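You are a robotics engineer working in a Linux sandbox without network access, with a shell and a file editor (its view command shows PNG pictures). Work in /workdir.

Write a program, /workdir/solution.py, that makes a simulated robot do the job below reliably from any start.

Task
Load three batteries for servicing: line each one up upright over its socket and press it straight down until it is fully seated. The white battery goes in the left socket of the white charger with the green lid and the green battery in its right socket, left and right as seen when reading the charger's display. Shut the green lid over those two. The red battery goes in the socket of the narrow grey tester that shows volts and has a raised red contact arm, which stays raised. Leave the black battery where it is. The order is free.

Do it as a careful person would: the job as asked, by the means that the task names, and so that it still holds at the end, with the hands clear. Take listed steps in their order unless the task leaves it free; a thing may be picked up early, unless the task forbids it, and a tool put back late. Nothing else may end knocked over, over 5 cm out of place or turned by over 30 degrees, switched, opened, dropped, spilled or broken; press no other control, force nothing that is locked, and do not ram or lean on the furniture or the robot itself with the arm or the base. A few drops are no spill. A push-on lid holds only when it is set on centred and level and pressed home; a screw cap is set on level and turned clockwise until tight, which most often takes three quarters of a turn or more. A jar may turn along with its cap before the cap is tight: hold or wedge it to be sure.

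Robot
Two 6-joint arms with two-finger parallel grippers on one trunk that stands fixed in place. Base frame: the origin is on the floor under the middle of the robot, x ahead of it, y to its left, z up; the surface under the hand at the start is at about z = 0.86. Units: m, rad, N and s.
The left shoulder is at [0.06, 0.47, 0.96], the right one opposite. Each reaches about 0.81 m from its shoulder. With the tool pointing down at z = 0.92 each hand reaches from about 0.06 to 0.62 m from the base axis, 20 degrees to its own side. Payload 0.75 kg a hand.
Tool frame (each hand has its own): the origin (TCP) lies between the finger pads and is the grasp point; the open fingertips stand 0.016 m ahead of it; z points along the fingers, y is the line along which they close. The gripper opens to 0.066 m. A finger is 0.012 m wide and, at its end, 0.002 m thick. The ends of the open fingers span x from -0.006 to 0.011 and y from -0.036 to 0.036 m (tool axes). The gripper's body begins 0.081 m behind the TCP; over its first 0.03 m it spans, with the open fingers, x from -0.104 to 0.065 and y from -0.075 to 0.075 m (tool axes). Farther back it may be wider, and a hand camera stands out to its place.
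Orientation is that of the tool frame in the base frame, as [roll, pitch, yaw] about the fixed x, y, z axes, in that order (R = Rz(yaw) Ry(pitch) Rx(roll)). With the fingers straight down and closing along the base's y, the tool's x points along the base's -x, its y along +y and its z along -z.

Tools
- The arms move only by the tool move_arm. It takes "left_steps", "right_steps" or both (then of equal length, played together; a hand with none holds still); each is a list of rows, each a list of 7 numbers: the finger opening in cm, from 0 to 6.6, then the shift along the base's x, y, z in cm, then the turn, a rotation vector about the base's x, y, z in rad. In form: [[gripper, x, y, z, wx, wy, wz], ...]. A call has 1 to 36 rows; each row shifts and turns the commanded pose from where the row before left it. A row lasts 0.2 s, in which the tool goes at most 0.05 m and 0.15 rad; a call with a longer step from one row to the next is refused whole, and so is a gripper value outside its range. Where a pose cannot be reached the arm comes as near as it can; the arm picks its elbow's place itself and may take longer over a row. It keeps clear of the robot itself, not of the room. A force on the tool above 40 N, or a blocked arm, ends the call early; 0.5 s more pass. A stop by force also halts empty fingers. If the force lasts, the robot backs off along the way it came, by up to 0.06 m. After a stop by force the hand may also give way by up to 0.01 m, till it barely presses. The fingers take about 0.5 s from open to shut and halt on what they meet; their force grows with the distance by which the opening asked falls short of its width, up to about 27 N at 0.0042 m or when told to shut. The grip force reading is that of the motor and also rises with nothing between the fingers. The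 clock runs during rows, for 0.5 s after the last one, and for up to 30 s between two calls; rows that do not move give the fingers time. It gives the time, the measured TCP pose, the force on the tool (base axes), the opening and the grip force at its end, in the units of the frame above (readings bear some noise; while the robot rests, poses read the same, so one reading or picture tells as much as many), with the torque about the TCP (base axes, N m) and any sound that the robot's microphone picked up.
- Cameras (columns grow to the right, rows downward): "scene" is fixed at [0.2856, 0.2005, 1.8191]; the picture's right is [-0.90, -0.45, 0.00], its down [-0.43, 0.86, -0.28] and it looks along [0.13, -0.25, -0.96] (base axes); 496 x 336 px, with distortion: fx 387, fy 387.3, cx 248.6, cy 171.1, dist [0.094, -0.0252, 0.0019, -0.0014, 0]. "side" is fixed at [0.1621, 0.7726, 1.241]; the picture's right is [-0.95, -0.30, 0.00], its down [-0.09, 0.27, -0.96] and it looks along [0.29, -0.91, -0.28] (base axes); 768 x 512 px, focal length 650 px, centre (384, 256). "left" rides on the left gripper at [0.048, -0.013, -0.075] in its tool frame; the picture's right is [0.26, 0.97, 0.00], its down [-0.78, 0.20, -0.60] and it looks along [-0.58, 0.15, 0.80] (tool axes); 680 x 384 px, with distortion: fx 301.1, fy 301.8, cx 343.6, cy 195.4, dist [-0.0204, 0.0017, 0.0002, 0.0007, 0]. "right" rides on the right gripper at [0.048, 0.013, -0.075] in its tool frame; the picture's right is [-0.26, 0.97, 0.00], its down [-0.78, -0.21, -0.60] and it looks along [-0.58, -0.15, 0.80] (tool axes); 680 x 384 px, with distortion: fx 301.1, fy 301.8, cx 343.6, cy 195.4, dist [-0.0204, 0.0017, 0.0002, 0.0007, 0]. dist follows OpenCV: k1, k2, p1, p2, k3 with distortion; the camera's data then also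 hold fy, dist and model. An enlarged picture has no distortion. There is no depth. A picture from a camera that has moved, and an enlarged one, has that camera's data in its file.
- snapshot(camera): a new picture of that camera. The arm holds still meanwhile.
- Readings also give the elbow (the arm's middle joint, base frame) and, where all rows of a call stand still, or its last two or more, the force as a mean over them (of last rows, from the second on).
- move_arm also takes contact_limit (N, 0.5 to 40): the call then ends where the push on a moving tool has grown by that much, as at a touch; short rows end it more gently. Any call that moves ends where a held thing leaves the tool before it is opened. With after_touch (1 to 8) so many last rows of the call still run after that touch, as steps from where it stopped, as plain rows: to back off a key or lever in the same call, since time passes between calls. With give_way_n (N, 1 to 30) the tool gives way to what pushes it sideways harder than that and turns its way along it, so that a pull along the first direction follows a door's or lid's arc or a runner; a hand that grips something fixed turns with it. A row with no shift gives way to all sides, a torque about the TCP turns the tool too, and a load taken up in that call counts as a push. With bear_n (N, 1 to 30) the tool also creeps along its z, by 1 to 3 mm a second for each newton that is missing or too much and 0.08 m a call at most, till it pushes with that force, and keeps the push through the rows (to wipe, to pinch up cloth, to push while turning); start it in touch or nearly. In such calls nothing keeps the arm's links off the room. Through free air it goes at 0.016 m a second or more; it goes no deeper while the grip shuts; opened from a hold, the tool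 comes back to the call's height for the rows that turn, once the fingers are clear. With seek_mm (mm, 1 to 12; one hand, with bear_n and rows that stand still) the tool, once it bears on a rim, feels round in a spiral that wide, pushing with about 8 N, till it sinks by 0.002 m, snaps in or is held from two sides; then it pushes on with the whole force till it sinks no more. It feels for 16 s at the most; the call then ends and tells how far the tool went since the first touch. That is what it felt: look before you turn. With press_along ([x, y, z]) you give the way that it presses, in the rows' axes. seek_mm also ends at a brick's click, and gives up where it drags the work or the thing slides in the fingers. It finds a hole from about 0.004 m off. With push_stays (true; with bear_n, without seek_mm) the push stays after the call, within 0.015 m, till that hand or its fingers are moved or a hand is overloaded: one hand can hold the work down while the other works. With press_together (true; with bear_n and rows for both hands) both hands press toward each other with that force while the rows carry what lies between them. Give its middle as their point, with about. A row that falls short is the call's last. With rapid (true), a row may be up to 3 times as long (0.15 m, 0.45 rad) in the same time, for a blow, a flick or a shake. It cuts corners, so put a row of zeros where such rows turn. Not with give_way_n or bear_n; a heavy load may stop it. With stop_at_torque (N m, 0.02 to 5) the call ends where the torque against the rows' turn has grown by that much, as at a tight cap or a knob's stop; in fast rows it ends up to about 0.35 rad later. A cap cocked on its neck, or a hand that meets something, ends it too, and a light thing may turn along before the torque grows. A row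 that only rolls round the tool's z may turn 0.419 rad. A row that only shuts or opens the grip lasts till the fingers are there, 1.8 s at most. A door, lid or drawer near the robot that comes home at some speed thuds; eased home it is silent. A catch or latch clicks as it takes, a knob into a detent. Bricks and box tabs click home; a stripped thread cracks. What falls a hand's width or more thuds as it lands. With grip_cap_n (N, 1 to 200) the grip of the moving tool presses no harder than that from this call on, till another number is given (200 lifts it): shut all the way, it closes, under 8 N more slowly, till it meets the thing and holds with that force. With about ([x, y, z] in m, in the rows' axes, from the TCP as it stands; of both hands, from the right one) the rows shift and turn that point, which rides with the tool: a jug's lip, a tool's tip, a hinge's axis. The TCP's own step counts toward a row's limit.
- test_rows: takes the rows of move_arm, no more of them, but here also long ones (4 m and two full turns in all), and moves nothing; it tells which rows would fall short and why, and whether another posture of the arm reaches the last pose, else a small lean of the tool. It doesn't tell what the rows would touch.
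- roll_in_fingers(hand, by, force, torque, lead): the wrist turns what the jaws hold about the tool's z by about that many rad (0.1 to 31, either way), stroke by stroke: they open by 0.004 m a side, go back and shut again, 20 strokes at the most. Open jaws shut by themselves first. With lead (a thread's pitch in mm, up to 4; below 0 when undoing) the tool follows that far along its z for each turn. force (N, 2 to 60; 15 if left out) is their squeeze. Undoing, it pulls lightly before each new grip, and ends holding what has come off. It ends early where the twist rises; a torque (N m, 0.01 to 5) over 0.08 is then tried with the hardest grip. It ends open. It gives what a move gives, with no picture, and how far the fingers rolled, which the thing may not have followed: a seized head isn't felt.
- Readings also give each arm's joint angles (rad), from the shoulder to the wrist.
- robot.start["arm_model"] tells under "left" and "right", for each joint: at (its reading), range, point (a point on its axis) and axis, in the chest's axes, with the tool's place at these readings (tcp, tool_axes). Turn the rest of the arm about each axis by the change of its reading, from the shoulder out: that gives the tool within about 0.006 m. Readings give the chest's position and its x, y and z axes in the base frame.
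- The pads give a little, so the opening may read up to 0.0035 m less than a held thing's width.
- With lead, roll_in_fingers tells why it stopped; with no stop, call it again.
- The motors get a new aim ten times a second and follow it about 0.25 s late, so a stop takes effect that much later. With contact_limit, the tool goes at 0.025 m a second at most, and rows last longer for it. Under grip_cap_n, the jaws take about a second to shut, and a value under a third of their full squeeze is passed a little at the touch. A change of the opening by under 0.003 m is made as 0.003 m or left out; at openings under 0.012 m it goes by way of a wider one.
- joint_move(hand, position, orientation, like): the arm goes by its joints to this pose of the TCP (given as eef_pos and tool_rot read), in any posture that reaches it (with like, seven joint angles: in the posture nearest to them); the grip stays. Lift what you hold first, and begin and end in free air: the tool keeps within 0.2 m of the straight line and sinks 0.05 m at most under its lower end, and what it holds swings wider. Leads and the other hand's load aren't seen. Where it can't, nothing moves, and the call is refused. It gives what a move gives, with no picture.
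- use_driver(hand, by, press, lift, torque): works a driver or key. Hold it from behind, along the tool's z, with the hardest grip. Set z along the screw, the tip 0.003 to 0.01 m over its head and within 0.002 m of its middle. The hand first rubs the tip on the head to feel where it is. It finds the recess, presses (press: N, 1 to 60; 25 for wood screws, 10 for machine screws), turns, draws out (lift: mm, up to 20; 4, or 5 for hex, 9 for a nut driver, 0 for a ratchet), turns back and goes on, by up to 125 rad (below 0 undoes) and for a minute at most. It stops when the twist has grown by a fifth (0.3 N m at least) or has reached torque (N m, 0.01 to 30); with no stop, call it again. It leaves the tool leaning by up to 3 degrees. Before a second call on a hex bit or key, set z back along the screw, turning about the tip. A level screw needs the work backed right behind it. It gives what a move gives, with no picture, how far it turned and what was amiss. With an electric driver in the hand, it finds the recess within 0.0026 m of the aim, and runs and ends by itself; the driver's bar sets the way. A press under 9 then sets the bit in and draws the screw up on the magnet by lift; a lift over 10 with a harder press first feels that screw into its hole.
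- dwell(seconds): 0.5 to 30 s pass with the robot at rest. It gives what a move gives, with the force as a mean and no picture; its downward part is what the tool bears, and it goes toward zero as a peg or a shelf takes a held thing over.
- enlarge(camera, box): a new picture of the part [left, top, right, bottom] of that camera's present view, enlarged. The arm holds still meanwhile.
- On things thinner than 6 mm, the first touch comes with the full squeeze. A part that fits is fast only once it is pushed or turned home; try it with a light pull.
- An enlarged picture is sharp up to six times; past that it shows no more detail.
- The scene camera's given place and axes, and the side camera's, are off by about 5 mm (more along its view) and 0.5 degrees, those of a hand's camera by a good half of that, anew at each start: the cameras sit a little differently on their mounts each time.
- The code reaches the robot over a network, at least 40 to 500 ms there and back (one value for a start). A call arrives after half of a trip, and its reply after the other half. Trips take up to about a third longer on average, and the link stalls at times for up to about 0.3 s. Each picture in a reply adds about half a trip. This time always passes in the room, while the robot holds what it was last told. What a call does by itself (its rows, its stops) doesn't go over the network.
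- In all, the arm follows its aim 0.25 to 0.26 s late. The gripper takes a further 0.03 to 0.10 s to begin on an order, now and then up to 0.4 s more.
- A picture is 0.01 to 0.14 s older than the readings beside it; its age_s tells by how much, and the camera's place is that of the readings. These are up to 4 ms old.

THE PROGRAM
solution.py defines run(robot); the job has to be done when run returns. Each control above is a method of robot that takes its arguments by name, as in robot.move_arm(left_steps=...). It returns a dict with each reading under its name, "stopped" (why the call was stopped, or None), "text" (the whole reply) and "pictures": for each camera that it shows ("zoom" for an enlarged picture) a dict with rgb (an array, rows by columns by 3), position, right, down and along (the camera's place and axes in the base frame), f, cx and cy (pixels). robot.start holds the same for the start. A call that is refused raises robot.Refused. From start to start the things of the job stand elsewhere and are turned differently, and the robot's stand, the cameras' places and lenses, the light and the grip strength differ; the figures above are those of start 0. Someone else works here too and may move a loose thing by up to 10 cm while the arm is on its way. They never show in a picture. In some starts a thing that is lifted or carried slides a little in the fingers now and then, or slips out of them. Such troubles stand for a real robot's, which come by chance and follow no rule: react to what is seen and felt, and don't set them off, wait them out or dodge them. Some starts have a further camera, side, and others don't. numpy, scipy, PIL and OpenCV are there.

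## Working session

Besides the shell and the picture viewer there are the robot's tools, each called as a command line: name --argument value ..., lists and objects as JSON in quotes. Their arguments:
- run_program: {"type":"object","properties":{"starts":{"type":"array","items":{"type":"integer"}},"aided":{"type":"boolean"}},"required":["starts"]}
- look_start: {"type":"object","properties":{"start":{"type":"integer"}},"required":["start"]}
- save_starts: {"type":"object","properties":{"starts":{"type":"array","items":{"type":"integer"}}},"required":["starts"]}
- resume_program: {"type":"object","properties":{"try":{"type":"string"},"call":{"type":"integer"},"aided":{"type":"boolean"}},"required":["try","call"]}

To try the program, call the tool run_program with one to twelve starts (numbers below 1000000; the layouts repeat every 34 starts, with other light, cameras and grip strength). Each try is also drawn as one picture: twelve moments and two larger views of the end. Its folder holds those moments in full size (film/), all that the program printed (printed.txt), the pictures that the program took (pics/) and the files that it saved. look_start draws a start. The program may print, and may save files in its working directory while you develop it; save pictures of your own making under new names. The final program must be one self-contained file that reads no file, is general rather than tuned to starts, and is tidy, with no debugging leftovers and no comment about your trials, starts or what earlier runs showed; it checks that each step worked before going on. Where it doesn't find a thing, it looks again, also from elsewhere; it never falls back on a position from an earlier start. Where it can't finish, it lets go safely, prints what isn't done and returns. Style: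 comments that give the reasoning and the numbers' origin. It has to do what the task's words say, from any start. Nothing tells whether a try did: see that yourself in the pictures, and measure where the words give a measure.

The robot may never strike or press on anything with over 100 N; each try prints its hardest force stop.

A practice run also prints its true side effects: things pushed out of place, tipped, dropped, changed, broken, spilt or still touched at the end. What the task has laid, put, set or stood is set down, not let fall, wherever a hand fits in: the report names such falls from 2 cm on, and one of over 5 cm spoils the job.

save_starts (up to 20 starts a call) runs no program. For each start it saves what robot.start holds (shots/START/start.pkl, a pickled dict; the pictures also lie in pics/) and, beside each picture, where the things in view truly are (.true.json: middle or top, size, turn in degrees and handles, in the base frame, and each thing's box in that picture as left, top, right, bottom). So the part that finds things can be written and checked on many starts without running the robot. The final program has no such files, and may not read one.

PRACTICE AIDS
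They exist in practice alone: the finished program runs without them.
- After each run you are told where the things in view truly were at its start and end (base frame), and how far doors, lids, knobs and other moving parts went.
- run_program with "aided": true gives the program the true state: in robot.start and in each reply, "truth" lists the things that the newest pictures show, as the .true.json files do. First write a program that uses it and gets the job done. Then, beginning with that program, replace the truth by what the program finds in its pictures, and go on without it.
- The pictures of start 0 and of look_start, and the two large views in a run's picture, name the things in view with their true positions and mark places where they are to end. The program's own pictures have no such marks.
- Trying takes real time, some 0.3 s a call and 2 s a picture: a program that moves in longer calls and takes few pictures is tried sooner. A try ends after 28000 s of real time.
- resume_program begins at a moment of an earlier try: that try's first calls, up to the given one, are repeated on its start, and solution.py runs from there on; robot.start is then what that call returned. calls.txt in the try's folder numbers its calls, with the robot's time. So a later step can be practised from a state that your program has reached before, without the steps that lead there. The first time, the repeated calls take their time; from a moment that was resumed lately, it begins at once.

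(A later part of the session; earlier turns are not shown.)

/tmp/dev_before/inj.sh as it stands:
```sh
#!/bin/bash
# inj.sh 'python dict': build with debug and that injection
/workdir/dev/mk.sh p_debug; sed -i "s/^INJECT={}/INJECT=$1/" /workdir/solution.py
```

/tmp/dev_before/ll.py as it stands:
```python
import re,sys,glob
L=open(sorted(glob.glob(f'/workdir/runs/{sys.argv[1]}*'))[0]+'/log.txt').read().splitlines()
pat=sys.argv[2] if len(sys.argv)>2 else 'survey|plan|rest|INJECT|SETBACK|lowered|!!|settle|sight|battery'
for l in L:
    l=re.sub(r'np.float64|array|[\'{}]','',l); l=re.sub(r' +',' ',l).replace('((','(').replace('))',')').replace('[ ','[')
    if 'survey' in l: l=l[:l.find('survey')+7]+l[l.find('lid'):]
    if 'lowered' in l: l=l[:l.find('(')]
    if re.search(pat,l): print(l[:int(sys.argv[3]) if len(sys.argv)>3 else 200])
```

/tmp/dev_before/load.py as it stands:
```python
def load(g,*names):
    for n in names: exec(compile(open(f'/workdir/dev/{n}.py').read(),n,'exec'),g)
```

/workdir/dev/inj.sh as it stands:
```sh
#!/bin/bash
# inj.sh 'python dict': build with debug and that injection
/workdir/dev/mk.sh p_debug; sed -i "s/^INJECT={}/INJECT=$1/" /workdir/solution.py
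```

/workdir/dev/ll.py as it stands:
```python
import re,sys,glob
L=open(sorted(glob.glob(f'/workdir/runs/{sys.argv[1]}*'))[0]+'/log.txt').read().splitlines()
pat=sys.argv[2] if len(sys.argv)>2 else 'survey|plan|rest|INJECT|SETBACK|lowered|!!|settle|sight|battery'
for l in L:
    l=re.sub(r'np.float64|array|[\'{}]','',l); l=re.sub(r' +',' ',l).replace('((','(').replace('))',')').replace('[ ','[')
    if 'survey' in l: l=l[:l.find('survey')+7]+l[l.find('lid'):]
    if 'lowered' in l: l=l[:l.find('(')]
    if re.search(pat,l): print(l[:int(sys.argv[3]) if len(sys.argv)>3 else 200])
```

View /tmp/m1.png

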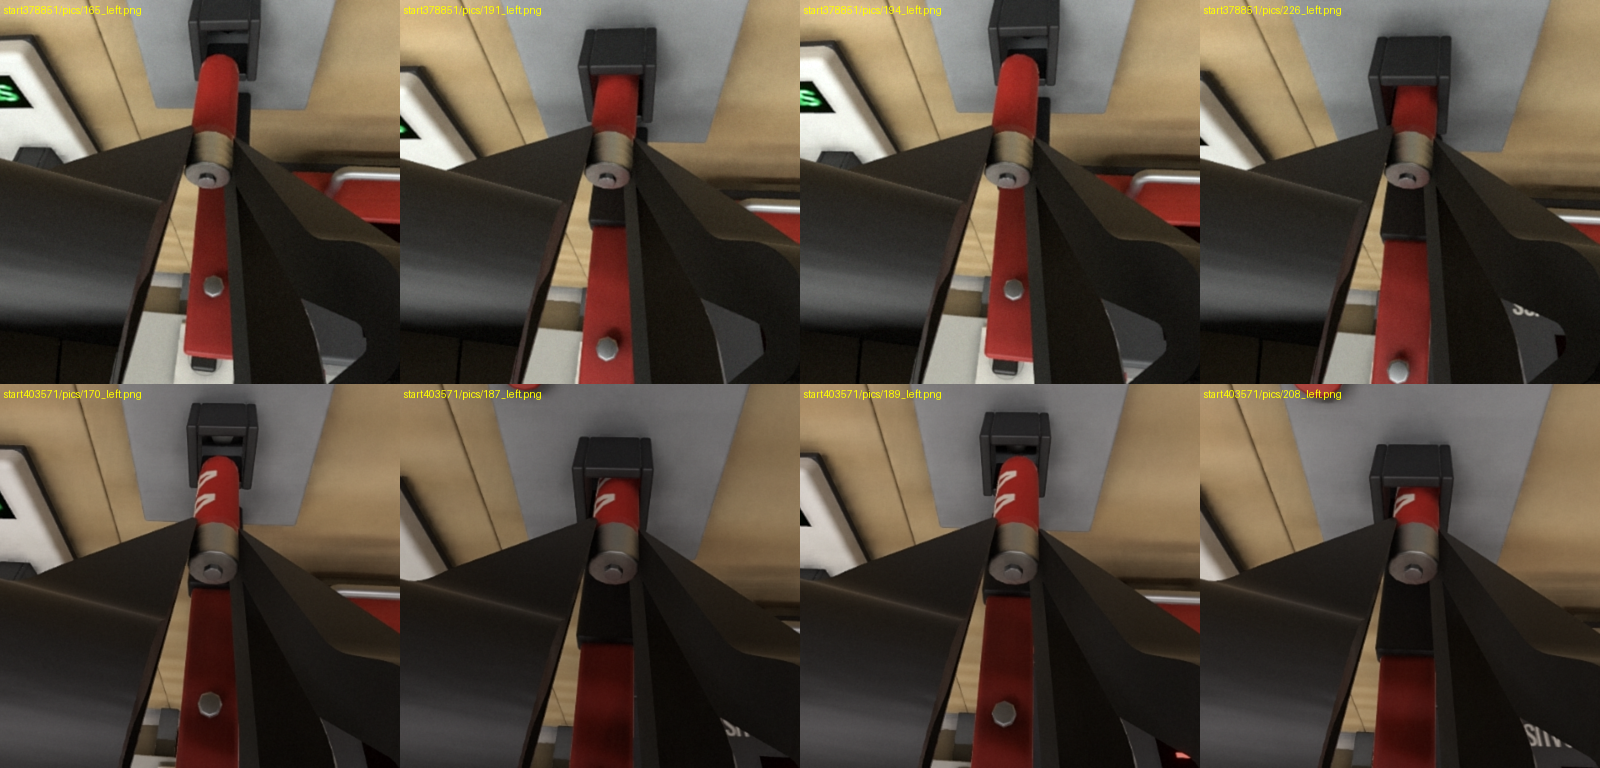

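```bash
cd /workdir; dev/inj.sh "dict(drop=dict(white=('high',.7),green=('high',1.),red=(1,1.)))"; grep -n "^INJECT" solution.py; sed -n 1,126p dev/p_debug.py | cut -c1-170 | head -130
```

```text
1500:INJECT=dict(drop=dict(white=('high',.7),green=('high',1.),red=(1,1.)))
import pickle, time, traceback
SEATED=[]
INJECT={}
np.set_printoptions(precision=1,suppress=True,linewidth=220)
DBG=dict(n=0,truth={},robot=None,log=open('log.txt','w'),fits=[])
def say(*a): print(f"[{DBG['n']}]",*a,file=DBG['log'],flush=True)
class Spy:
    def __init__(s,r): s.r=r; s.start=r.start; s.Refused=r.Refused; s.note(r.start)
    def note(s,rep):
        T=rep.get('truth')
        if T: DBG['truth']=T['things'] if isinstance(T,dict) else T
        for t in DBG['truth']:
            if t['name']=='battery charger lid' and abs(t['now']-DBG.get('lid',100.2))>.25:
                DBG['lid']=t['now']; j=DBG.get('job'); h=j and j.hands[1]
                say('LID',t['now'],j and (j.bench.places['charger'].inv()(h.pose()(mm(2,34,20)))-HINGE)*1000)
    def __getattr__(s,k):
        def f(**a):
            rep=getattr(s.r,k)(**a); DBG['n']+=1
            if DBG.get('job'): DBG['job'].hands[0].readings.update(rep)
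            s.note(rep); DBG.setdefault('calls',[]).append((k,a,{x:v for x,v in rep.items() if x not in('pictures','text')}))
            odd=[x for x in rep if 'stops so far' not in x and 'joints allow' not in x and 'mean force' not in x and x!='taken' and 'times; it' not in x and x not in s.st
            if rep['stopped'] or odd: say('!!',k,rep['stopped'],{x:rep[x] for x in odd})
            return rep
        return f
def T_():
    out=[]
    for t in DBG['truth']:
        if 'batter' in t['name'] and ('rechargeable' in t['name'] or 'alkaline' in t['name']): out.append(t)
    return out
def true_near(p):
    c=[(np.linalg.norm(np.array(t['centre'])-p),i,t) for i,t in enumerate(T_()) if 'centre' in t]
    return min(c)[2] if c else None
def true_well(p):
    c=[np.array(t['top']) for t in DBG['truth'] if 'well' in t['name'] and 'top' in t]
    return min(c,key=lambda w:np.linalg.norm(w-p)) if c else None
_track=track
def track(*a,**k):
    f=_track(*a,**k); DBG['fits'].append(f"{f.share:.2f}/{f.count}"); return f
def fits():
    s=' '.join(DBG['fits']); DBG['fits'].clear(); return s
def wrap(cls,name,after):
    f=getattr(cls,name)
    def g(self,*a,**k):
        hand=a[0] if a and isinstance(a[0],Hand) else self if isinstance(self,Hand) else None
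        before=(hand.pose(),hand.held,hand.mount) if hand else None
        try: r=f(self,*a,**k)
        except Setback as e: say(name,'SETBACK',e,fits()[-9:]); raise
        after(self,before,r,*a,**k); return r
    setattr(cls,name,g)
def dpose(a,b): return f"d={(b.p-a.p)*1000} r={np.degrees(turn_of(b.R@a.R.T))}"
def load_state(job,hand,colour):
    B=hand.pose()@hand.held; s=job.bench.socket(colour); t=true_near(B(MIDDLE)); w=true_well(s)
    out=f"est mid-sock {(B(MIDDLE)-s)*1000} lean {np.degrees(B.R[:2,2])}"
    if t and w is not None: out+=f" err {(B(MIDDLE)-s-np.array(t['centre'])+w)*1000} tilt {t.get('tilt')}"
        
    return out
wrap(Job,'sight',lambda s,b,r,hand,view,dev,*a,**k: say('sight',hand.name,dev,fits()[-9:],dpose(b[0],hand.pose())))
wrap(Hand,'find_mount',lambda s,b,r,view: say('mount',s.name,fits(),dpose(b[2],s.mount)))
wrap(Job,'sight_battery',lambda s,b,r,hand,col,cell,sp,**k: say('battery',col,fits()[-9:],(hand.pose().p-b[0].p)*1000,'pad-axis',(hand.pose()(PAD)-cell.pose.p)*1000))
wrap(Job,'sight_load',lambda s,b,r,hand,view: say('load',hand.colour,fits()[-9:],dpose(b[1],hand.held),load_state(s,hand,hand.colour)))
wrap(Bench,'survey',lambda s,b,r: say('survey',{d:(p.p[:2]*1000,round(np.degrees(turn_of(p.R)[2]),1)) for d,p in s.places.items()},'lid',round(np.degrees(s.lid)),sorted(s
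wrap(Job,'lower',lambda s,b,r,hand,*a: say('lowered to',round(r*1000,1),' '.join(DBG.pop('steps',[]))))
_settle=Hand.settle
def settle(s,target,near,**k):
    n=DBG['n']; r=_settle(s,target,near,**k)
    if not r: say('  settle',r,DBG['n']-n,dpose(target,s.pose()))
    return r
Hand.settle=settle
_lower=Job.lower
def lower(s,hand,goal,b):
    f=hand.follow; DBG['steps']=[]
    def follow(*a,**k):
        r=f(*a,**k); d=(hand.pose().p-goal.p)*1000; DBG['steps'].append(f"({d[0]:.1f},{d[1]:.1f},{d[2]:.1f}|{hand.read('contact_force')[2]:.0f})"); return r
    hand.follow=follow
    try: return _lower(s,hand,goal,b)
    finally: del hand.follow
Job.lower=lower
_plan=plan_pick
def plan_pick(b,h,c,cell):
    r=_plan(b,h,c,cell); say('plan',c,r[0].name,'lean',round(np.degrees(lean_of(r[2].held))),'heading',round(np.degrees(r[0].heading(r[1]@r[2].held.inv()))),'open',r[2].o
_rest=plan_rest
def plan_rest(b,h):
    r=_rest(b,h); say('rest',h.colour,r.p*1000,'axis',r.R[:,2]*100,'hd',round(np.degrees(h.heading(r@h.held.inv())))); return r
_take=take
def take(robot,camera,box=None):
    v=_take(robot,camera,box); j=DBG.get('job')
    if j and camera!='scene':
        h=[h for h in j.hands if h.name==camera][0]
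        DBG.setdefault('states',{})[DBG['n']]=dict(hand=camera,pose=(h.pose().p,h.pose().R),mount=(h.mount.p,h.mount.R),colour=h.colour,held=h.held and (h.held.p,h.held.R
    return v
_survey=Bench.survey
def survey(b):
    _survey(b)
    DBG.setdefault('surveys',{})[DBG['n']]=dict(places={d:(p.p,p.R) for d,p in b.places.items()},seated=set(b.seated),lid=b.lid,truth=DBG['truth'])
    k=DBG['nsurvey']=DBG.get('nsurvey',0)+1
    if k in INJECT.get('move',{}):
        what,d,a=INJECT['move'][k]; say('INJECT move',what,d,a)
        if what in b.places: b.places[what]=Pose(b.places[what].p+[*d,0],about_z(a)@b.places[what].R)
        elif what in b.named(): c=b.named()[what]; c.pose=c.pose.shifted([*d,0])
Bench.survey=survey
_follow=Hand.follow
def follow(h,poses,still=1):
    if h.held and len(poses)>1 and h.colour in INJECT.get('drop',{}):
        k=DBG['ncarry']=DBG.get('ncarry',0)+1
        when=INJECT['drop'][h.colour][0]
        if k==when or when=='high' and (poses[-1]@h.held).p[2]>BENCH+.06 or when=='across' and np.linalg.norm((poses[-1].p-h.pose().p)[:2])>.04:
            m=max(1,int(len(poses)*INJECT['drop'].pop(h.colour)[1])); _follow(h,poses[:m],0)
            say('INJECT drop',h.colour,(h.pose()@h.held).p*1000)
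            h.robot.move_arm(**{h.name+'_steps':[[1.7,.5,.3,.5,0,0,0]]*3+[[0,0,0,0,0,0,0]]*3})
            return _follow(h,[],1)
    return _follow(h,poses,still)
Hand.follow=follow
_pick=Job.pick
def pick(*a):
    DBG['npick']=DBG.get('npick',0)+1; DBG['ncarry']=0; _pick(*a)
    if a[2] in INJECT.get('shove',{}):
        d,yaw=INJECT['shove'].pop(a[2]); b=a[0].bench; what=SOCKETS[a[2]][0]; say('INJECT shove',what,d,yaw)
        b.places[what]=Pose(b.places[what].p+[*d,0],about_z(yaw)@b.places[what].R)
Job.pick=pick
def run(robot):
    DBG['robot']=robot
    j=DBG['job']=Job(Spy(robot))
    j.bench.seated=set(SEATED)
    try: j.run()
    except Exception: print(traceback.format_exc())
    pickle.dump(DBG.get('states'),open('states.pkl','wb')); pickle.dump(DBG.get('surveys'),open('surveys.pkl','wb')); pickle.dump(DBG.get('calls'),open('calls.pkl','wb'))
```

run_program --starts '[1,4,7]' --aided true

```text
start 1: the program ran to its end; ended at 544 s after 344 calls; force stops 0; side effects: none; picture: runs/025_start1/film.png
truly, at the start (base frame, m): rechargeable battery middle [0.438, 0.026, 0.885], turned 162.0 degrees; battery charger first well top [0.57, 0.03, 0.882], turned -90.0 degrees; rechargeable battery middle [0.388, -0.128, 0.885], turned -116.0 degrees; battery charger second well top [0.57, -0.03, 0.882], turned -90.0 degrees; battery charger lid middle [0.619, 0.0, 0.97], turned to 100.2 degrees (shut 0.0, open 105.0); alkaline battery middle [0.469, 0.338, 0.885], turned 104.0 degrees; battery tester well top [0.47, 0.17, 0.882], turned -90.0 degrees; alkaline battery middle [0.34, -0.02, 0.885], turned 90.0 degrees; battery tester contact lid middle [0.518, 0.17, 0.97], turned to 100.1 degrees (shut 0.0, open 105.0); battery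 tester test button middle [0.432, 0.142, 0.885], slid to -0.0 (shut 0.0, open 0.003); light bulb middle [0.408, -0.24, 0.917], turned 90.0 degrees; battery tester middle [0.45, 0.17, 0.898], turned -90.0 degrees; light bulb middle [0.408, -0.335, 0.917], turned 90.0 degrees; drive eraser start button middle [0.653, 0.23, 1.003], slid to -0.0 (shut 0.0, open 0.003); bulb stand middle [0.408, -0.335, 0.871], turned -90.0 degrees; battery charger middle [0.55, 0.0, 0.896], turned -90.0 degrees
truly, at the end (base frame, m): rechargeable battery middle [0.572, 0.029, 0.907], turned -84.0 degrees; battery charger first well top [0.57, 0.03, 0.882], turned -90.0 degrees; rechargeable battery middle [0.571, -0.03, 0.907], turned -52.0 degrees; battery charger second well top [0.57, -0.03, 0.882], turned -90.0 degrees; battery charger lid middle [0.578, 0.0, 0.937], turned to 0.4 degrees (shut 0.0, open 105.0); alkaline battery middle [0.471, 0.171, 0.907], turned 90.0 degrees; battery tester well top [0.47, 0.17, 0.882], turned -90.0 degrees; light bulb middle [0.408, -0.24, 0.917], turned 90.0 degrees; alkaline battery middle [0.34, -0.02, 0.885], turned 90.0 degrees; light bulb middle [0.408, -0.335, 0.917], turned 90.0 degrees; battery tester test button middle [0.432, 0.142, 0.885], slid to -0.0 (shut 0.0, open 0.003); battery tester middle [0.45, 0.17, 0.898], turned -90.0 degrees; bulb stand middle [0.408, -0.335, 0.871], turned -90.0 degrees; light bulb middle [0.408, -0.43, 0.917], turned 90.0 degrees; battery tester contact lid middle [0.518, 0.17, 0.97], turned to 100.3 degrees (shut 0.0, open 105.0)
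truly, parts that move: battery charger lid turns from 0 (shut) to 105 (open) degrees: 100.2 at the start, 0.4 to 100.9 on the way, 0.4 at the end; battery tester contact lid turns from 0 (shut) to 105 (open) degrees: 100.1 at the start, 100.1 to 100.3 on the way, 100.3 at the end; battery tester test button slides from 0 (shut) to 3 (open) mm: -0 at the start, -0 to -0 on the way, -0 at the end; drive eraser start button slides from 0 (shut) to 3 (open) mm: -0 at the start, -0 to -0 on the way, -0 at the end; drive eraser drawer slides from 0 (shut) to 170 (open) mm: 0 at the start, 0 to 0 on the way, 0 at the end; bulb tester test button slides from 0 (shut) to 3 (open) mm: -0 at the start, -0 to -0 on the way, -0 at the end
Setback: the battery has slipped out of the left hand.
Setback: the battery has slipped out of the right hand.
Setback: the battery has slipped out of the left hand.

start 4: the program ran to its end; ended at 676 s after 417 calls; force stops 1, the hardest at 41 N; side effects: none; picture: runs/025_start4/film.png
truly, at the start (base frame, m): rechargeable battery middle [0.39, -0.131, 0.885], turned -97.0 degrees; battery charger first well top [0.57, -0.12, 0.882], turned -90.0 degrees; rechargeable battery middle [0.373, -0.258, 0.885], turned -144.0 degrees; battery charger second well top [0.57, -0.18, 0.882], turned -90.0 degrees; battery charger lid middle [0.619, -0.15, 0.97], turned to 100.2 degrees (shut 0.0, open 105.0); alkaline battery middle [0.359, 0.09, 0.885], turned -163.0 degrees; battery tester well top [0.47, 0.02, 0.882], turned -90.0 degrees; light bulb middle [0.408, -0.39, 0.917], turned 90.0 degrees; alkaline battery middle [0.34, -0.17, 0.885], turned 90.0 degrees; battery tester contact lid middle [0.518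, 0.02, 0.97], turned to 100.1 degrees (shut 0.0, open 105.0); battery tester test button middle [0.432, -0.008, 0.885], slid to -0.0 (shut 0.0, open 0.003); battery tester middle [0.45, 0.02, 0.898], turned -90.0 degrees; light bulb middle [0.408, -0.485, 0.917], turned 90.0 degrees; bulb stand middle [0.408, -0.485, 0.871], turned -90.0 degrees; battery charger middle [0.55, -0.15, 0.896], turned -90.0 degrees; hard drive middle [0.378, 0.335, 0.873], turned -90.0 degrees
truly, at the end (base frame, m): rechargeable battery middle [0.57, -0.119, 0.907], turned -104.0 degrees; battery charger first well top [0.57, -0.12, 0.882], turned -90.0 degrees; rechargeable battery middle [0.569, -0.182, 0.907], turned -151.0 degrees; battery charger second well top [0.57, -0.18, 0.882], turned -90.0 degrees; battery charger lid middle [0.578, -0.15, 0.937], turned to 0.4 degrees (shut 0.0, open 105.0); alkaline battery middle [0.47, 0.02, 0.907], turned 35.0 degrees; battery tester well top [0.47, 0.02, 0.882], turned -90.0 degrees; alkaline battery middle [0.34, -0.17, 0.885], turned 90.0 degrees; hard drive middle [0.378, 0.335, 0.873], turned -90.0 degrees; light bulb middle [0.408, -0.39, 0.917], turned 90.0 degrees
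truly, parts that move: battery charger lid turns from 0 (shut) to 105 (open) degrees: 100.2 at the start, 0.4 to 100.8 on the way, 0.4 at the end; battery tester contact lid turns from 0 (shut) to 105 (open) degrees: 100.1 at the start, 100.1 to 100.4 on the way, 100.4 at the end; battery tester test button slides from 0 (shut) to 3 (open) mm: -0 at the start, -0 to -0 on the way, -0 at the end; drive eraser start button slides from 0 (shut) to 3 (open) mm: -0 at the start, -0 to -0 on the way, -0 at the end; drive eraser drawer slides from 0 (shut) to 170 (open) mm: 0 at the start, 0 to 0 on the way, 0 at the end; bulb tester test button slides from 0 (shut) to 3 (open) mm: -0 at the start, -0 to -0 on the way, -0 at the end
Setback: the battery has slipped out of the right hand.
Setback: what was taken for the green battery is of another colour.
Setback: the battery has slipped out of the left hand.
Setback: the battery has slipped out of the right hand.
Setback: the left arm was stopped: stopped in row 4 (left hand): the force on the tool passed its limit at 41 N (the readings are from after the stop); the commanded pose is now the measured one.

start 7: the program ran to its end; ended at 555 s after 339 calls; force stops 0; side effects: none; picture: runs/025_start7/film.png
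truly, at the start (base frame, m): rechargeable battery middle [0.439, -0.029, 0.885], turned 90.0 degrees; battery charger first well top [0.57, -0.02, 0.882], turned -90.0 degrees; rechargeable battery middle [0.464, -0.237, 0.885], turned 96.0 degrees; battery charger second well top [0.57, -0.08, 0.882], turned -90.0 degrees; battery charger lid middle [0.619, -0.05, 0.97], turned to 100.2 degrees (shut 0.0, open 105.0); alkaline battery middle [0.432, 0.217, 0.885], turned -142.0 degrees; battery tester well top [0.47, 0.12, 0.882], turned -90.0 degrees; light bulb middle [0.408, -0.29, 0.917], turned 90.0 degrees; alkaline battery middle [0.34, -0.07, 0.885], turned 90.0 degrees; battery tester test button middle [0.432, 0.092, 0.885], slid to -0.0 (shut 0.0, open 0.003); battery tester contact lid middle [0.518, 0.12, 0.97], turned to 100.1 degrees (shut 0.0, open 105.0); battery tester middle [0.45, 0.12, 0.898], turned -90.0 degrees; light bulb middle [0.408, -0.385, 0.917], turned 90.0 degrees; bulb stand middle [0.408, -0.385, 0.871], turned -90.0 degrees; battery charger middle [0.55, -0.05, 0.896], turned -90.0 degrees; light bulb middle [0.408, -0.48, 0.917], turned 90.0 degrees
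truly, at the end (base frame, m): rechargeable battery middle [0.569, -0.021, 0.907], turned 32.0 degrees; battery charger first well top [0.57, -0.02, 0.882], turned -90.0 degrees; rechargeable battery middle [0.568, -0.082, 0.907], turned 177.0 degrees; battery charger second well top [0.57, -0.08, 0.882], turned -90.0 degrees; battery charger lid middle [0.578, -0.05, 0.937], turned to 0.4 degrees (shut 0.0, open 105.0); alkaline battery middle [0.468, 0.122, 0.907], turned -122.0 degrees; battery tester well top [0.47, 0.12, 0.882], turned -90.0 degrees; alkaline battery middle [0.34, -0.07, 0.885], turned 90.0 degrees; light bulb middle [0.408, -0.29, 0.917], turned 90.0 degrees; light bulb middle [0.408, -0.385, 0.917], turned 90.0 degrees; battery tester test button middle [0.432, 0.092, 0.885], slid to -0.0 (shut 0.0, open 0.003); battery tester middle [0.45, 0.12, 0.898], turned -90.0 degrees; hard drive middle [0.378, 0.435, 0.873], turned -90.0 degrees; battery tester contact lid middle [0.518, 0.12, 0.97], turned to 100.8 degrees (shut 0.0, open 105.0)
truly, parts that move: battery charger lid turns from 0 (shut) to 105 (open) degrees: 100.2 at the start, 0.4 to 100.9 on the way, 0.4 at the end; battery tester test button slides from 0 (shut) to 3 (open) mm: -0 at the start, -0 to -0 on the way, -0 at the end; battery tester contact lid turns from 0 (shut) to 105 (open) degrees: 100.1 at the start, 100.1 to 100.8 on the way, 100.8 at the end; bulb tester test button slides from 0 (shut) to 3 (open) mm: -0 at the start, -0 to -0 on the way, -0 at the end; drive eraser start button slides from 0 (shut) to 3 (open) mm: -0 at the start, -0 to -0 on the way, -0 at the end; drive eraser drawer slides from 0 (shut) to 170 (open) mm: 0 at the start, 0 to 0 on the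 way, 0 at the end
Setback: the battery has slipped out of the right hand.
Setback: the battery has slipped out of the right hand.
Setback: the battery has slipped out of the left hand.
```

```bash
cd /workdir; cp dev/good_024.py solution.py; python3 dev/ll.py 025_start4 'survey|plan|SETBACK|!!|INJECT|rest|lowered|battery' 230
```

```text
[15] survey lid 100 [] white: ([401.8, -123.6]), 0.24, ), green: ([350.9, -162.8]), 0.18, ), red: ([371.4, 99.8]), 0.8, ), black: ([383.7, -251.4]), 0.16, ) 4
[15] plan white right lean 30 heading 25 open 0.036 at 37 
[20] battery white 0.66/53 [-1.1 2.9 4.3] pad-axis [-52. -20.7 106.8]
[23] battery white 0.59/85 [0.4 -0.6 -0.9] pad-axis [-16.5 -8.7 63. ]
[25] battery white 0.62/115 [1.2 0.7 -1.5] pad-axis [0.5 0.4 41.1]
[31] INJECT drop white [479.4 -120.3 935.6]
[47] survey lid 100 [] white: ([480. , -122.5]), 0.44, ), green: ([350.9, -162.9]), 0.19, ), red: ([371.4, 99.8]), 0.8, ), black: ([383.6, -251.5]), 0.16, ) 4
[47] plan green right lean 20 heading 37 open 0.036 at 36 
[51] sight_battery SETBACK what was taken for the green battery is of another colour 0.85/51
[66] survey lid 100 [] white: ([479.9, -122.4]), 0.42, ), green: ([383.6, -251.5]), 0.16, ), red: ([371.4, 99.8]), 0.8, ), black: ([350.9, -162.9]), 0.7, ) 4
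[66] plan red left lean 25 heading -40 open 0.036 at 37 
[71] battery red 0.86/50 [-2.9 4.2 -0.2] pad-axis [-42.7 37.9 107.6]
[74] battery red 0.87/80 [1. -0.7 1. ] pad-axis [-11.6 9.8 66.5]
[76] battery red 0.73/103 [0.4 0. -0. ] pad-axis [1.4 -0.6 43.8]
[78] INJECT drop red [370. 102.4 890.7]
[95] survey lid 100 [] white: ([479.9, -122.4]), 0.41, ), green: ([383.6, -251.5]), 0.16, ), red: ([364.4, 105.2]), 0.78, LYING), black: ([351. , -162.9]), 0.71, ) 4
[95] plan white right lean 30 heading 0 open 0.036 at 37 
[99] battery white 0.83/54 [-1.4 1. 2.4] pad-axis [-54.3 -0.9 110.1]
[102] battery white 0.79/86 [0.5 0.4 -0.3] pad-axis [-20. 1.8 61.2]
[106] battery white 0.77/114 [0.4 -0.3 -0.8] pad-axis [1. -0.6 42.2]
[136] lowered to -0.4 
[156] survey lid 100 [white] green: ([383.6, -251.5]), 0.16, ), red: ([364.4, 105.2]), 0.82, LYING), black: ([351. , -162.9]), 0.72, ) 3
[156] plan green right lean 20 heading 14 open 0.036 at 36 
[159] battery green 1 0.79/51 [-1.1 1.8 4. ] pad-axis [-47. -12.2 111.3]
[161] battery green 0.81/73 [0.1 0.2 -0.7] pad-axis [-15.2 -3. 67.8]
[163] battery green 0.85/96 [0.6 -0. -1.4] pad-axis [-0.7 -0.5 40.5]
[168] INJECT drop green [384.8 -252.2 920.8]
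[184] survey lid 100 [white] green: ([386., -252.]), 0.16, ), red: ([364.3, 105.4]), 0.79, LYING), black: ([350.9, -163. ]), 0.68, ) 3
[184] plan red left lean -55 heading -38 open 0.036 at 25 LYING
[190] battery red 0.82/57 [-0.7 1.8 -6.1] pad-axis [-73.8 58.1 51.4]
[193] battery red 0.83/78 [-0.3 -0. 1.5] pad-axis [-40.4 30.9 25. ]
[195] battery red 0.83/101 [-0.7 0.8 1.6] pad-axis [-24.8 18.7 8.5]
[200] rest red [507.5 188.3 867. ] axis [50. 86.6 0. ] hd -120
[205] !! move_arm stopped in row 4 (left hand): the force on the tool passed its limit at 41 N (the readings are from after the stop); the commanded pose is now the measured one stopped in row 4 (left hand): the force on the tool 
[221] survey lid 100 [white] green: ([385.9, -251.9]), 0.16, ), black: ([350.9, -162.9]), 0.69, ) 2
[221] rest red [457.5 108.3 867. ] axis [50. 86.6 0. ] hd -120
[237] lowered to -4.4 
[256] survey lid 100 [white] green: ([385.9, -251.9]), 0.16, ), red: ([459.7, 104.1]), 0.59, LYING), black: ([350.9, -162.9]), 0.71, ) 3
[256] plan green right lean 20 heading 14 open 0.036 at 36 
[260] battery green 0.80/51 [-2.8 -0.1 4.4] pad-axis [-45.1 -11.3 110.8]
[263] battery green 0.80/73 [0.3 0. -0.5] pad-axis [-15.6 -4.4 66.6]
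[266] battery green 0.85/98 [1.2 0.2 -1.3] pad-axis [1. -1.1 40.7]
[300] lowered to -0.6 
[311] survey lid 100 [green, white] red: ([459.5, 103.8]), 0.76, LYING), black: ([350.9, -162.9]), 0.7, ) 2
[347] !! move_arm None heard: thud
[363] survey lid 0 [green, white] red: ([459.5, 103.9]), 0.78, LYING), black: ([350.8, -162.8]), 0.68, ) 2
[363] plan red left lean 55 heading 61 open 0.036 at 43 LYING
[368] battery red 0.86/55 [-0.1 -0.6 1.9] pad-axis [39.1 65. 86.1]
[370] battery red 0.78/79 [-0.4 0.8 -0.2] pad-axis [28. 53.7 36.4]
[372] battery red 0.78/111 [-0.1 0.2 -0.2] pad-axis [22.5 40. 5. ]
[408] lowered to -0.6 
[417] survey lid 0 [green, red, white] black: ([350.8, -162.9]), 0.68, ) 1
```

```bash
cd /workdir; cat dev/cc.py; python3 dev/cc.py 025_start4 left 196 210; python3 - <<'E'
import pickle,numpy as np
np.set_printoptions(precision=3,suppress=True,linewidth=200)
C=pickle.load(open('runs/025_start4/calls.pkl','rb'))
for n in range(200,208):
    k,a,r=C[n-1]
    print(n,k,len(a.get('left_steps',[])),r.get('left_joint angles'),r.get('left_elbow'),r.get('left_contact_force'),r.get('left_eef_pos'),r.get('time_s'))
print(np.array(C[204][1]['left_steps']))
E
ls runs/025_start4/film
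```

```text
import pickle,sys,glob,numpy as np
np.set_printoptions(precision=1,suppress=True,linewidth=200)
d=sorted(glob.glob(f'/workdir/runs/{sys.argv[1]}*'))[0]; C=pickle.load(open(d+'/calls.pkl','rb')); h=sys.argv[2]
for n in range(int(sys.argv[3]),int(sys.argv[4])+1):
    k,a,r=C[n-1]
    if k!='move_arm': print(n,k,a); continue
    rows=np.array(a.get(h+'_steps',[[0]*7]))
    print(n,f"t{r['time_s']:.1f} rows{len(rows)} g{rows[0,0]:.1f} sum",rows[:,1:4].sum(0)*10,np.degrees(rows[:,4:].sum(0)),'pos',np.array(r[h+'_eef_pos'])*1000,'gap',round(r[h+'_finger_gap']*1000,1),'F',r[h+'_gripper_force'],r[h+'_contact_force'],(r['stopped'] or '')[:60])
196 t296.7 rows2 g3.6 sum [ 1.9 -1.1 -2.6] [ 0.4  0.2 -0. ] pos [320.  114.  882.4] gap 35.9 F 0.1 [-7.4, 11.7, 2.3] 
197 t298.5 rows4 g0.0 sum [0. 0. 0.] [0. 0. 0.] pos [320.3 113.2 882.8] gap 12.6 F 28.1 [-7.3, 11.2, 1.8] 
198 t300.7 rows8 g0.0 sum [ 1.1 -0.7 49.5] [-0.1 -0.4 -0.1] pos [322.1 113.3 917.2] gap 12.6 F 28.3 [0.7, -0.2, -10.6] 
199 t301.9 rows3 g0.0 sum [-0.7 -0.8 15.2] [-1.7 -1.   0.2] pos [322.7 112.9 932.7] gap 12.6 F 28.0 [1.1, 0.0, -10.1] 
200 snapshot {'camera': 'left'}
201 t313.3 rows8 g0.0 sum [ 0.4 -1.8 98.4] [-0.1 -0.2 -0.5] pos [ 324.6  107.2 1029.1] gap 12.6 F 27.5 [0.2, -0.4, -10.8] 
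202 t321.3 rows36 g0.0 sum [188.1  92.5  10.3] [-13.3  13.2 -78.2] pos [ 511.5  198.4 1054.1] gap 12.6 F 28.1 [-30.9, 10.2, -10.7] 
203 t322.1 rows1 g0.0 sum [0. 0. 0.] [0. 0. 0.] pos [ 511.7  198.5 1054.5] gap 12.6 F 28.0 [-27.6, 7.8, -9.0] 
204 t325.4 rows13 g0.0 sum [   1.6    2.8 -135. ] [ 1.9 -3.   1.7] pos [521.6 200.9 949.4] gap 12.6 F 28.4 [19.8, -3.8, 25.6] 
205 t326.7 rows4 g0.0 sum [ -8.    0.7 -29.8] [2.6 4.5 0.8] pos [521.8 200.5 950. ] gap 12.6 F 27.5 [-7.7, 2.5, -1.2] stopped in row 4 (left hand): the force on the tool passed i
206 t328.4 rows5 g0.0 sum [-0.5 -0.6 49.1] [-0.3  0.1 -0.4] pos [522.7 200.  988.9] gap 12.6 F 28.0 [-12.4, 3.1, -7.7] 
207 t329.4 rows2 g0.0 sum [-1.4 -0.2 10.2] [-0.4 -0.8 -0.1] pos [522.9 199.9 994.5] gap 12.6 F 28.2 [-7.4, 1.5, -9.7] 
208 t334.6 rows23 g0.0 sum [-433.2  -16.1  122.8] [45.8  4.3 34.3] pos [  87.5  183.2 1135.7] gap 12.6 F 28.2 [-0.4, 7.7, -11.2] 
209 snapshot {'camera': 'scene'}
210 enlarge {'camera': 'scene', 'box': [259, 97, 383, 181]}
200 snapshot 0 None None None None None
201 move_arm 8 [1.019, -0.051, 0.0, 1.862, -0.264, 0.742, 0.552] [0.0831, 0.4321, 1.263] [0.2, -0.4, -10.8] [0.3246, 0.1072, 1.0291] 313.3
202 move_arm 36 [0.3, 0.714, 0.0, 0.658, 0.71, 1.843, -1.585] [0.2903, 0.3979, 1.1481] [-30.9, 10.2, -10.7] [0.5115, 0.1984, 1.0541] 321.3
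203 move_arm 1 [0.3, 0.714, 0.0, 0.656, 0.714, 1.843, -1.588] [0.2907, 0.399, 1.1479] [-27.6, 7.8, -9.0] [0.5117, 0.1985, 1.0545] 322.1
204 move_arm 13 [0.297, 0.644, 0.0, 1.119, 0.665, 1.429, -1.906] [0.278, 0.4031, 1.164] [19.8, -3.8, 25.6] [0.5216, 0.2009, 0.9494] 325.4
205 move_arm 4 [0.297, 0.642, 0.0, 1.121, 0.668, 1.428, -1.911] [0.2769, 0.403, 1.165] [-7.7, 2.5, -1.2] [0.5218, 0.2005, 0.95] 326.7
206 move_arm 5 [0.297, 0.637, 0.0, 0.998, 0.663, 1.543, -1.826] [0.2768, 0.4041, 1.166] [-12.4, 3.1, -7.7] [0.5227, 0.2, 0.9889] 328.4
207 move_arm 2 [0.297, 0.637, 0.0, 0.981, 0.663, 1.557, -1.817] [0.2759, 0.4041, 1.1661] [-7.4, 1.5, -9.7] [0.5229, 0.1999, 0.9945] 329.4
[[ 0.    -0.266  0.022 -0.994  0.015  0.026  0.005]
 [ 0.    -0.266  0.022 -0.993  0.015  0.026  0.005]
 [ 0.    -0.265  0.022 -0.993  0.015  0.026  0.005]
 [ 0.     0.     0.     0.     0.     0.     0.   ]]
00_0s.png
01_34s.png
02_68s.png
03_108s.png
04_147s.png
05_205s.png
06_264s.png
07_366s.png
08_490s.png
09_545s.png
10_619s.png
11_676s.png
```

```bash
cd /workdir; ls runs/025_start4/pics/*scene.png | tr '\n' ' '; cat dev/t_plan3.py | head -60; cat dev/load.py
```

```text
runs/025_start4/pics/000_scene.png runs/025_start4/pics/004_scene.png runs/025_start4/pics/043_scene.png runs/025_start4/pics/066_scene.png runs/025_start4/pics/101_scene.png runs/025_start4/pics/171_scene.png runs/025_start4/pics/202_scene.png runs/025_start4/pics/243_scene.png runs/025_start4/pics/280_scene.png runs/025_start4/pics/347_scene.png runs/025_start4/pics/403_scene.png runs/025_start4/pics/460_scene.png import sys; sys.argv=['','none']
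exec(open('/workdir/dev/t_plan2.py').read())
import re
from multiprocessing import Pool
def one(d):
    j=bench_of(d); B=j.bench; o=[]; old=re.findall(r'plan (\w+) (\w+) lean (\S+) heading (\S+)',open(d+'/log.txt').read()); old={c:f'{h[0]}{l}/{hd}' for c,h,l,hd in old[::-1]}
    for col in ('white','green','red'):
        t=time.time(); cell=B.named()[col]; hand,place,g=plan_pick(B,j.hands,col,cell); tt=time.time()-t
        c,pl=best_upright(hand,B.obstacles(but=cell),B.socket(col),g,to_socket)
        new=f"{hand.name[0]}{np.degrees(lean_of(g.held)):.0f}/{np.degrees(hand.heading(place@g.held.inv())):.0f}"
        o.append(f"{old.get(col)}>{new} c{c:.0f} room {room(B,cell,to_battery(place,g.held),ROOMY):.0f},{room(B,cell,to_socket(pl,g.held),ROOMY):.0f}")
        B.cells.remove(cell); B.seated.add(col)
    return d[-8:]+' '+' | '.join(o)+f' {tt:.1f}s'
with Pool(2) as p: print('\n'.join(p.map(one,sorted(glob.glob('/workdir/runs/01[59]*')))))
def load(g,*names):
    for n in names: exec(compile(open(f'/workdir/dev/{n}.py').read(),n,'exec'),g)
```

```bash
cd /workdir; cat dev/t_plan2.py; cat dev/t_plan.py | head -50; grep -n "def pic" -A8 dev/*.py | head -30
```

```text
exec(open('/workdir/dev/rep.py').read())
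def bench_of(d,k=1):
    F=sorted(glob.glob(d+'/pics/*scene.png'),key=lambda f:int(os.path.basename(f).split('_')[0]))
    st=list(pickle.load(open(d+'/states.pkl','rb')).values())[0]; j,h,v,c=rebuild(st,F[k]); j.bench.map_clutter(v); return j
def room(B,cell,poses,op): return gaps(B.obstacles(but=cell).shapes,np.vstack([p(finger_points(op)) for p in poses[-2:]])).min()*1000
def put(hand,P):
    hand.readings=dict(hand.readings); hand.readings[hand.name+'_eef_pos']=P.p; hand.readings[hand.name+'_tool_rot']=Rotation.from_matrix(P.R).as_euler('xyz')
def check_route(hand,B,a,b):
    put(hand,a); c=route(hand,B.obstacles(),b); sw=hand.swing(*c,.04); P=np.array([hand.posture(p) for p in sw])
    st=max(max(np.linalg.norm(q.p-p.p),np.linalg.norm(turn_of(q.R@p.R.T))/3) for p,q in zip([c[0]]+sw,sw))
    pts=HAND_POINTS
    return f"h{(c[1].p[2]-BENCH)*100:.0f} n{len(sw)} s{st:.3f} span{np.linalg.norm(P[:,:3],axis=1).max():.3f} b{P[:,4].min():.1f}-{P[:,4].max():.1f} d{B.obstacles().points.query([p(pts) for p in sw])[0].min()*1000:.0f}"
if sys.argv[1]=='std':
  for d in sorted(glob.glob('/workdir/runs/01[45]*')):
    j=bench_of(d); B=j.bench; o=[]
    for col in ('white','green','red'):
        t=time.time(); cell=B.named()[col]; hand,place,g=plan_pick(B,j.hands,col,cell); tt=time.time()-t
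        c,pl=best_upright(hand,B.obstacles(but=cell),B.socket(col),g,to_socket)
        r=f"{hand.name[0]}{np.degrees(lean_of(g.held)):.0f}/{np.degrees(hand.heading(place@g.held.inv())):.0f}>{np.degrees(hand.heading(pl@g.held.inv())):.0f} room {room(B,cell,to_battery(place,g.held),ROOMY):.0f},{room(B,cell,to_socket(pl,g.held),ROOMY):.0f}"
        B.cells.remove(cell); hand.held=g.held
        o.append(r+' '+check_route(hand,B,to_battery(place,g.held)[-1].shifted(.05*UP),to_socket(pl,g.held)[0])); hand.held=None
        B.seated.add(col)
    print(d[-8:],' | '.join(o),f'{tt:.1f}s',flush=True)
elif sys.argv[1]=='ly':
  j=bench_of(glob.glob('/workdir/runs/'+sys.argv[2]+'*')[0]); B=j.bench
  cell=B.named()['white']; B.cells.remove(cell); c=B.places['charger'].p; rng=np.random.default_rng(1); n=0
  while n<int(sys.argv[3]):
        xy=rng.uniform([-.25,-.16],[.05,.3]); a=rng.uniform(0,360)
        cell=Cell(Pose(c+[*xy,CELL_RADIUS],about_z(np.radians(a))@about_y(np.pi/2))@Pose(-MIDDLE),1,np.eye(4)[0]*300)
        dist=B.obstacles().points.query(cell.pose(np.outer([0.005,.025,.045],UP)))[0].min()
        if dist<.006 or dist>.03 and rng.random()<.6 or gaps(B.scenery(),cell.middle()[None])[0]<0 or cell.middle()[0]<.31: continue
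        n+=1; B.cells.append(cell); t=time.time(); o=f"{np.round(cell.middle()[:2],2)} {a:.0f} dist {dist*1000:.0f}"
        try:
            hand,place,g=plan_pick(B,j.hands,'white',cell); e=effort(hand,B.obstacles(but=cell),place,g); B.cells.remove(cell)
            o+=f" {hand.name[0]} lean {np.degrees(lean_of(g.held)):.0f} op {g.opening} at {g.held.inv()(TIP)[2]*1000:.0f} e{e:.0f}"
            hand.held,hand.colour=g.held,'white'; r=plan_rest(B,hand)
            o+=f" {'UP' if r.R[2,2]>.5 else 'lay'}({r.p[0]:.2f},{r.p[1]:.2f}) "+check_route(hand,B,to_battery(place,g.held)[-1].shifted(.05*UP),to_battery(r,g.held)[-1].shifted(.03*UP))
        except Setback as e:
            o+=f' {e}'
            if cell in B.cells: B.cells.remove(cell)
        for h in j.hands: h.held=None
        print(o,f'{time.time()-t:.0f}s',flush=True)
import sys,time; sys.path.insert(0,'/workdir/dev')
from load import load; load(globals(),'p_head','p_geom','p_shapes','p_view','p_things','p_hand','p_find','p_bench','p_plan','tools')
print(len(HAND_POINTS))
st=pickle.load(open('shots/0/start.pkl','rb')); H=[Hand(None,st,n) for n in('left','right')]
for h in H: print(h.posture(h.pose()),st[h.name+'_joint angles'])
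for s in map(int,sys.argv[1:]):
    T=truth(s); B=Bench(None); c=T['charger']; B.places=dict(charger=Pose(c),tester=Pose(T['tester']))
    B.cells=[Cell(Pose(T[k]),1,np.eye(4)[i]*300) for i,k in enumerate(COLOURS)]
    blocks=[box((-.177,-.107),(-.48,-.195),(0,.15),DARK),box((.04,.3),(.17,.42),(0,.15),DARK),box((-.245,-.1),(.435,.535),(0,.15),DARK)]
    true=[Rod(.029,(.05,.11),DARK,pose=Pose(c+[-.142,y,0])) for y in(-.24,-.335)]
    B.clutter=np.vstack([(lambda P:P[b.gap(P)<.001])(b.middle()+grid((.15,.15,.08),.01))+c for b in blocks])
    out=[]; t=time.time()
    for col in('white','green','red'):
        cell=B.named()[col]; hand,held,hd=plan_load(B,H,col,cell); O=B.obstacles(but=cell)
        lean=np.degrees(np.arccos(-held.R[2,2])); P=stations(cell.pose.p,hd,held,TO_BATTERY)
        fine=skin(hand_shapes(.04),.004); known=B.scenery()+true+[x for k in B.cells if k is not cell for x in placed(battery_shapes('black'),k.pose)]
        cl=min(gaps(known,p(fine)).min() for p in P)
        put,h2=best_heading(hand,O,B.socket(col),held,TO_SOCKET); Q=stations(B.socket(col),h2,held,TO_SOCKET)
        out.append(f"{col[0]}:{hand.name[0]} l{lean:.0f} h{np.degrees(hd):.0f} cr{crowding(O,P):.1f} st{hand.strain(P):.1f} cl{cl*1000:.0f} | h{np.degrees(h2):.0f} cr{crowding(O,Q):.1f} sp{max(hand.posture(q)[0] for q in Q):.3f}")
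        B.cells.remove(cell); B.seated.add(col)
    print(s,c[:2],' ;; '.join(out),round(time.time()-t))
dev/base0.py:29:    def pic(s,c,box=None,tag=''):
dev/base0.py-30-        r=s.r.snapshot(camera=c) if box is None else s.r.enlarge(camera=c,box=[int(b) for b in box])
dev/base0.py-31-        p=list(r['pictures'].values())[0]
dev/base0.py-32-        s.log.append(('pic',c,tag,box,p,{a:b for a,b in s.last.items() if a!='pictures'},r.get('truth')))
dev/base0.py-33-        return p
dev/base0.py-34-    def zoom_at(s,c,P,half):
dev/base0.py-35-        s.cams=getattr(s,'cams',{}); cam=s.cams[c]=s.cams.get(c) or s.r.start['pictures'].get(c) or s.r.snapshot(camera=c)['pictures'][c]; d=np.array(P)-cam['position']; z=d@cam['along']
dev/base0.py-36-        u=cam['cx']+cam['f']*(d@cam['right'])/z; v=cam['cy']+cam['f']*(d@cam['down'])/z
dev/base0.py-37-        H,W=cam['rgb'].shape[:2]; hh=half*cam['f']/z; hw=hh*W/H
--
dev/good_012.py:1072:    def pick(self, hand, colour, cell, held, heading):
dev/good_012.py-1073-        first, *rest = stations(cell.pose.p, heading, held, TO_BATTERY)
dev/good_012.py-1074-        hand.opening = OPENING
dev/good_012.py-1075-        self.travel(hand, first)
dev/good_012.py-1076-        self.sight_battery(hand, colour, cell, 0.008, vote=True)
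dev/good_012.py-1077-        for pose, near in zip(rest, (0.003, 0.0012)):
dev/good_012.py-1078-            hand.settle(pose, (near, near, 0.003))
dev/good_012.py-1079-            self.sight_battery(hand, colour, cell, 0.003)
dev/good_012.py-1080-        if not hand.settle(rest[-1], (0.0015, 0.0015, 0.003)):
--
dev/good_014.py:1132:    def pick(self, hand, colour, cell, held, heading):
dev/good_014.py-1133-        first, *rest = stations(cell.pose.p, heading, held, TO_BATTERY)
dev/good_014.py-1134-        hand.opening = OPENING
dev/good_014.py-1135-        self.travel(hand, first)
dev/good_014.py-1136-        self.sight_battery(hand, colour, cell, 0.008, vote=True)
dev/good_014.py-1137-        for pose, near in zip(rest, (0.003, 0.0015)):
dev/good_014.py-1138-            hand.settle(pose, (near, near, 0.004))
dev/good_014.py-1139-            self.sight_battery(hand, colour, cell, 0.003)
dev/good_014.py-1140-        hand.settle(rest[-1], (0.0015, 0.0015, 0.003))
--
```

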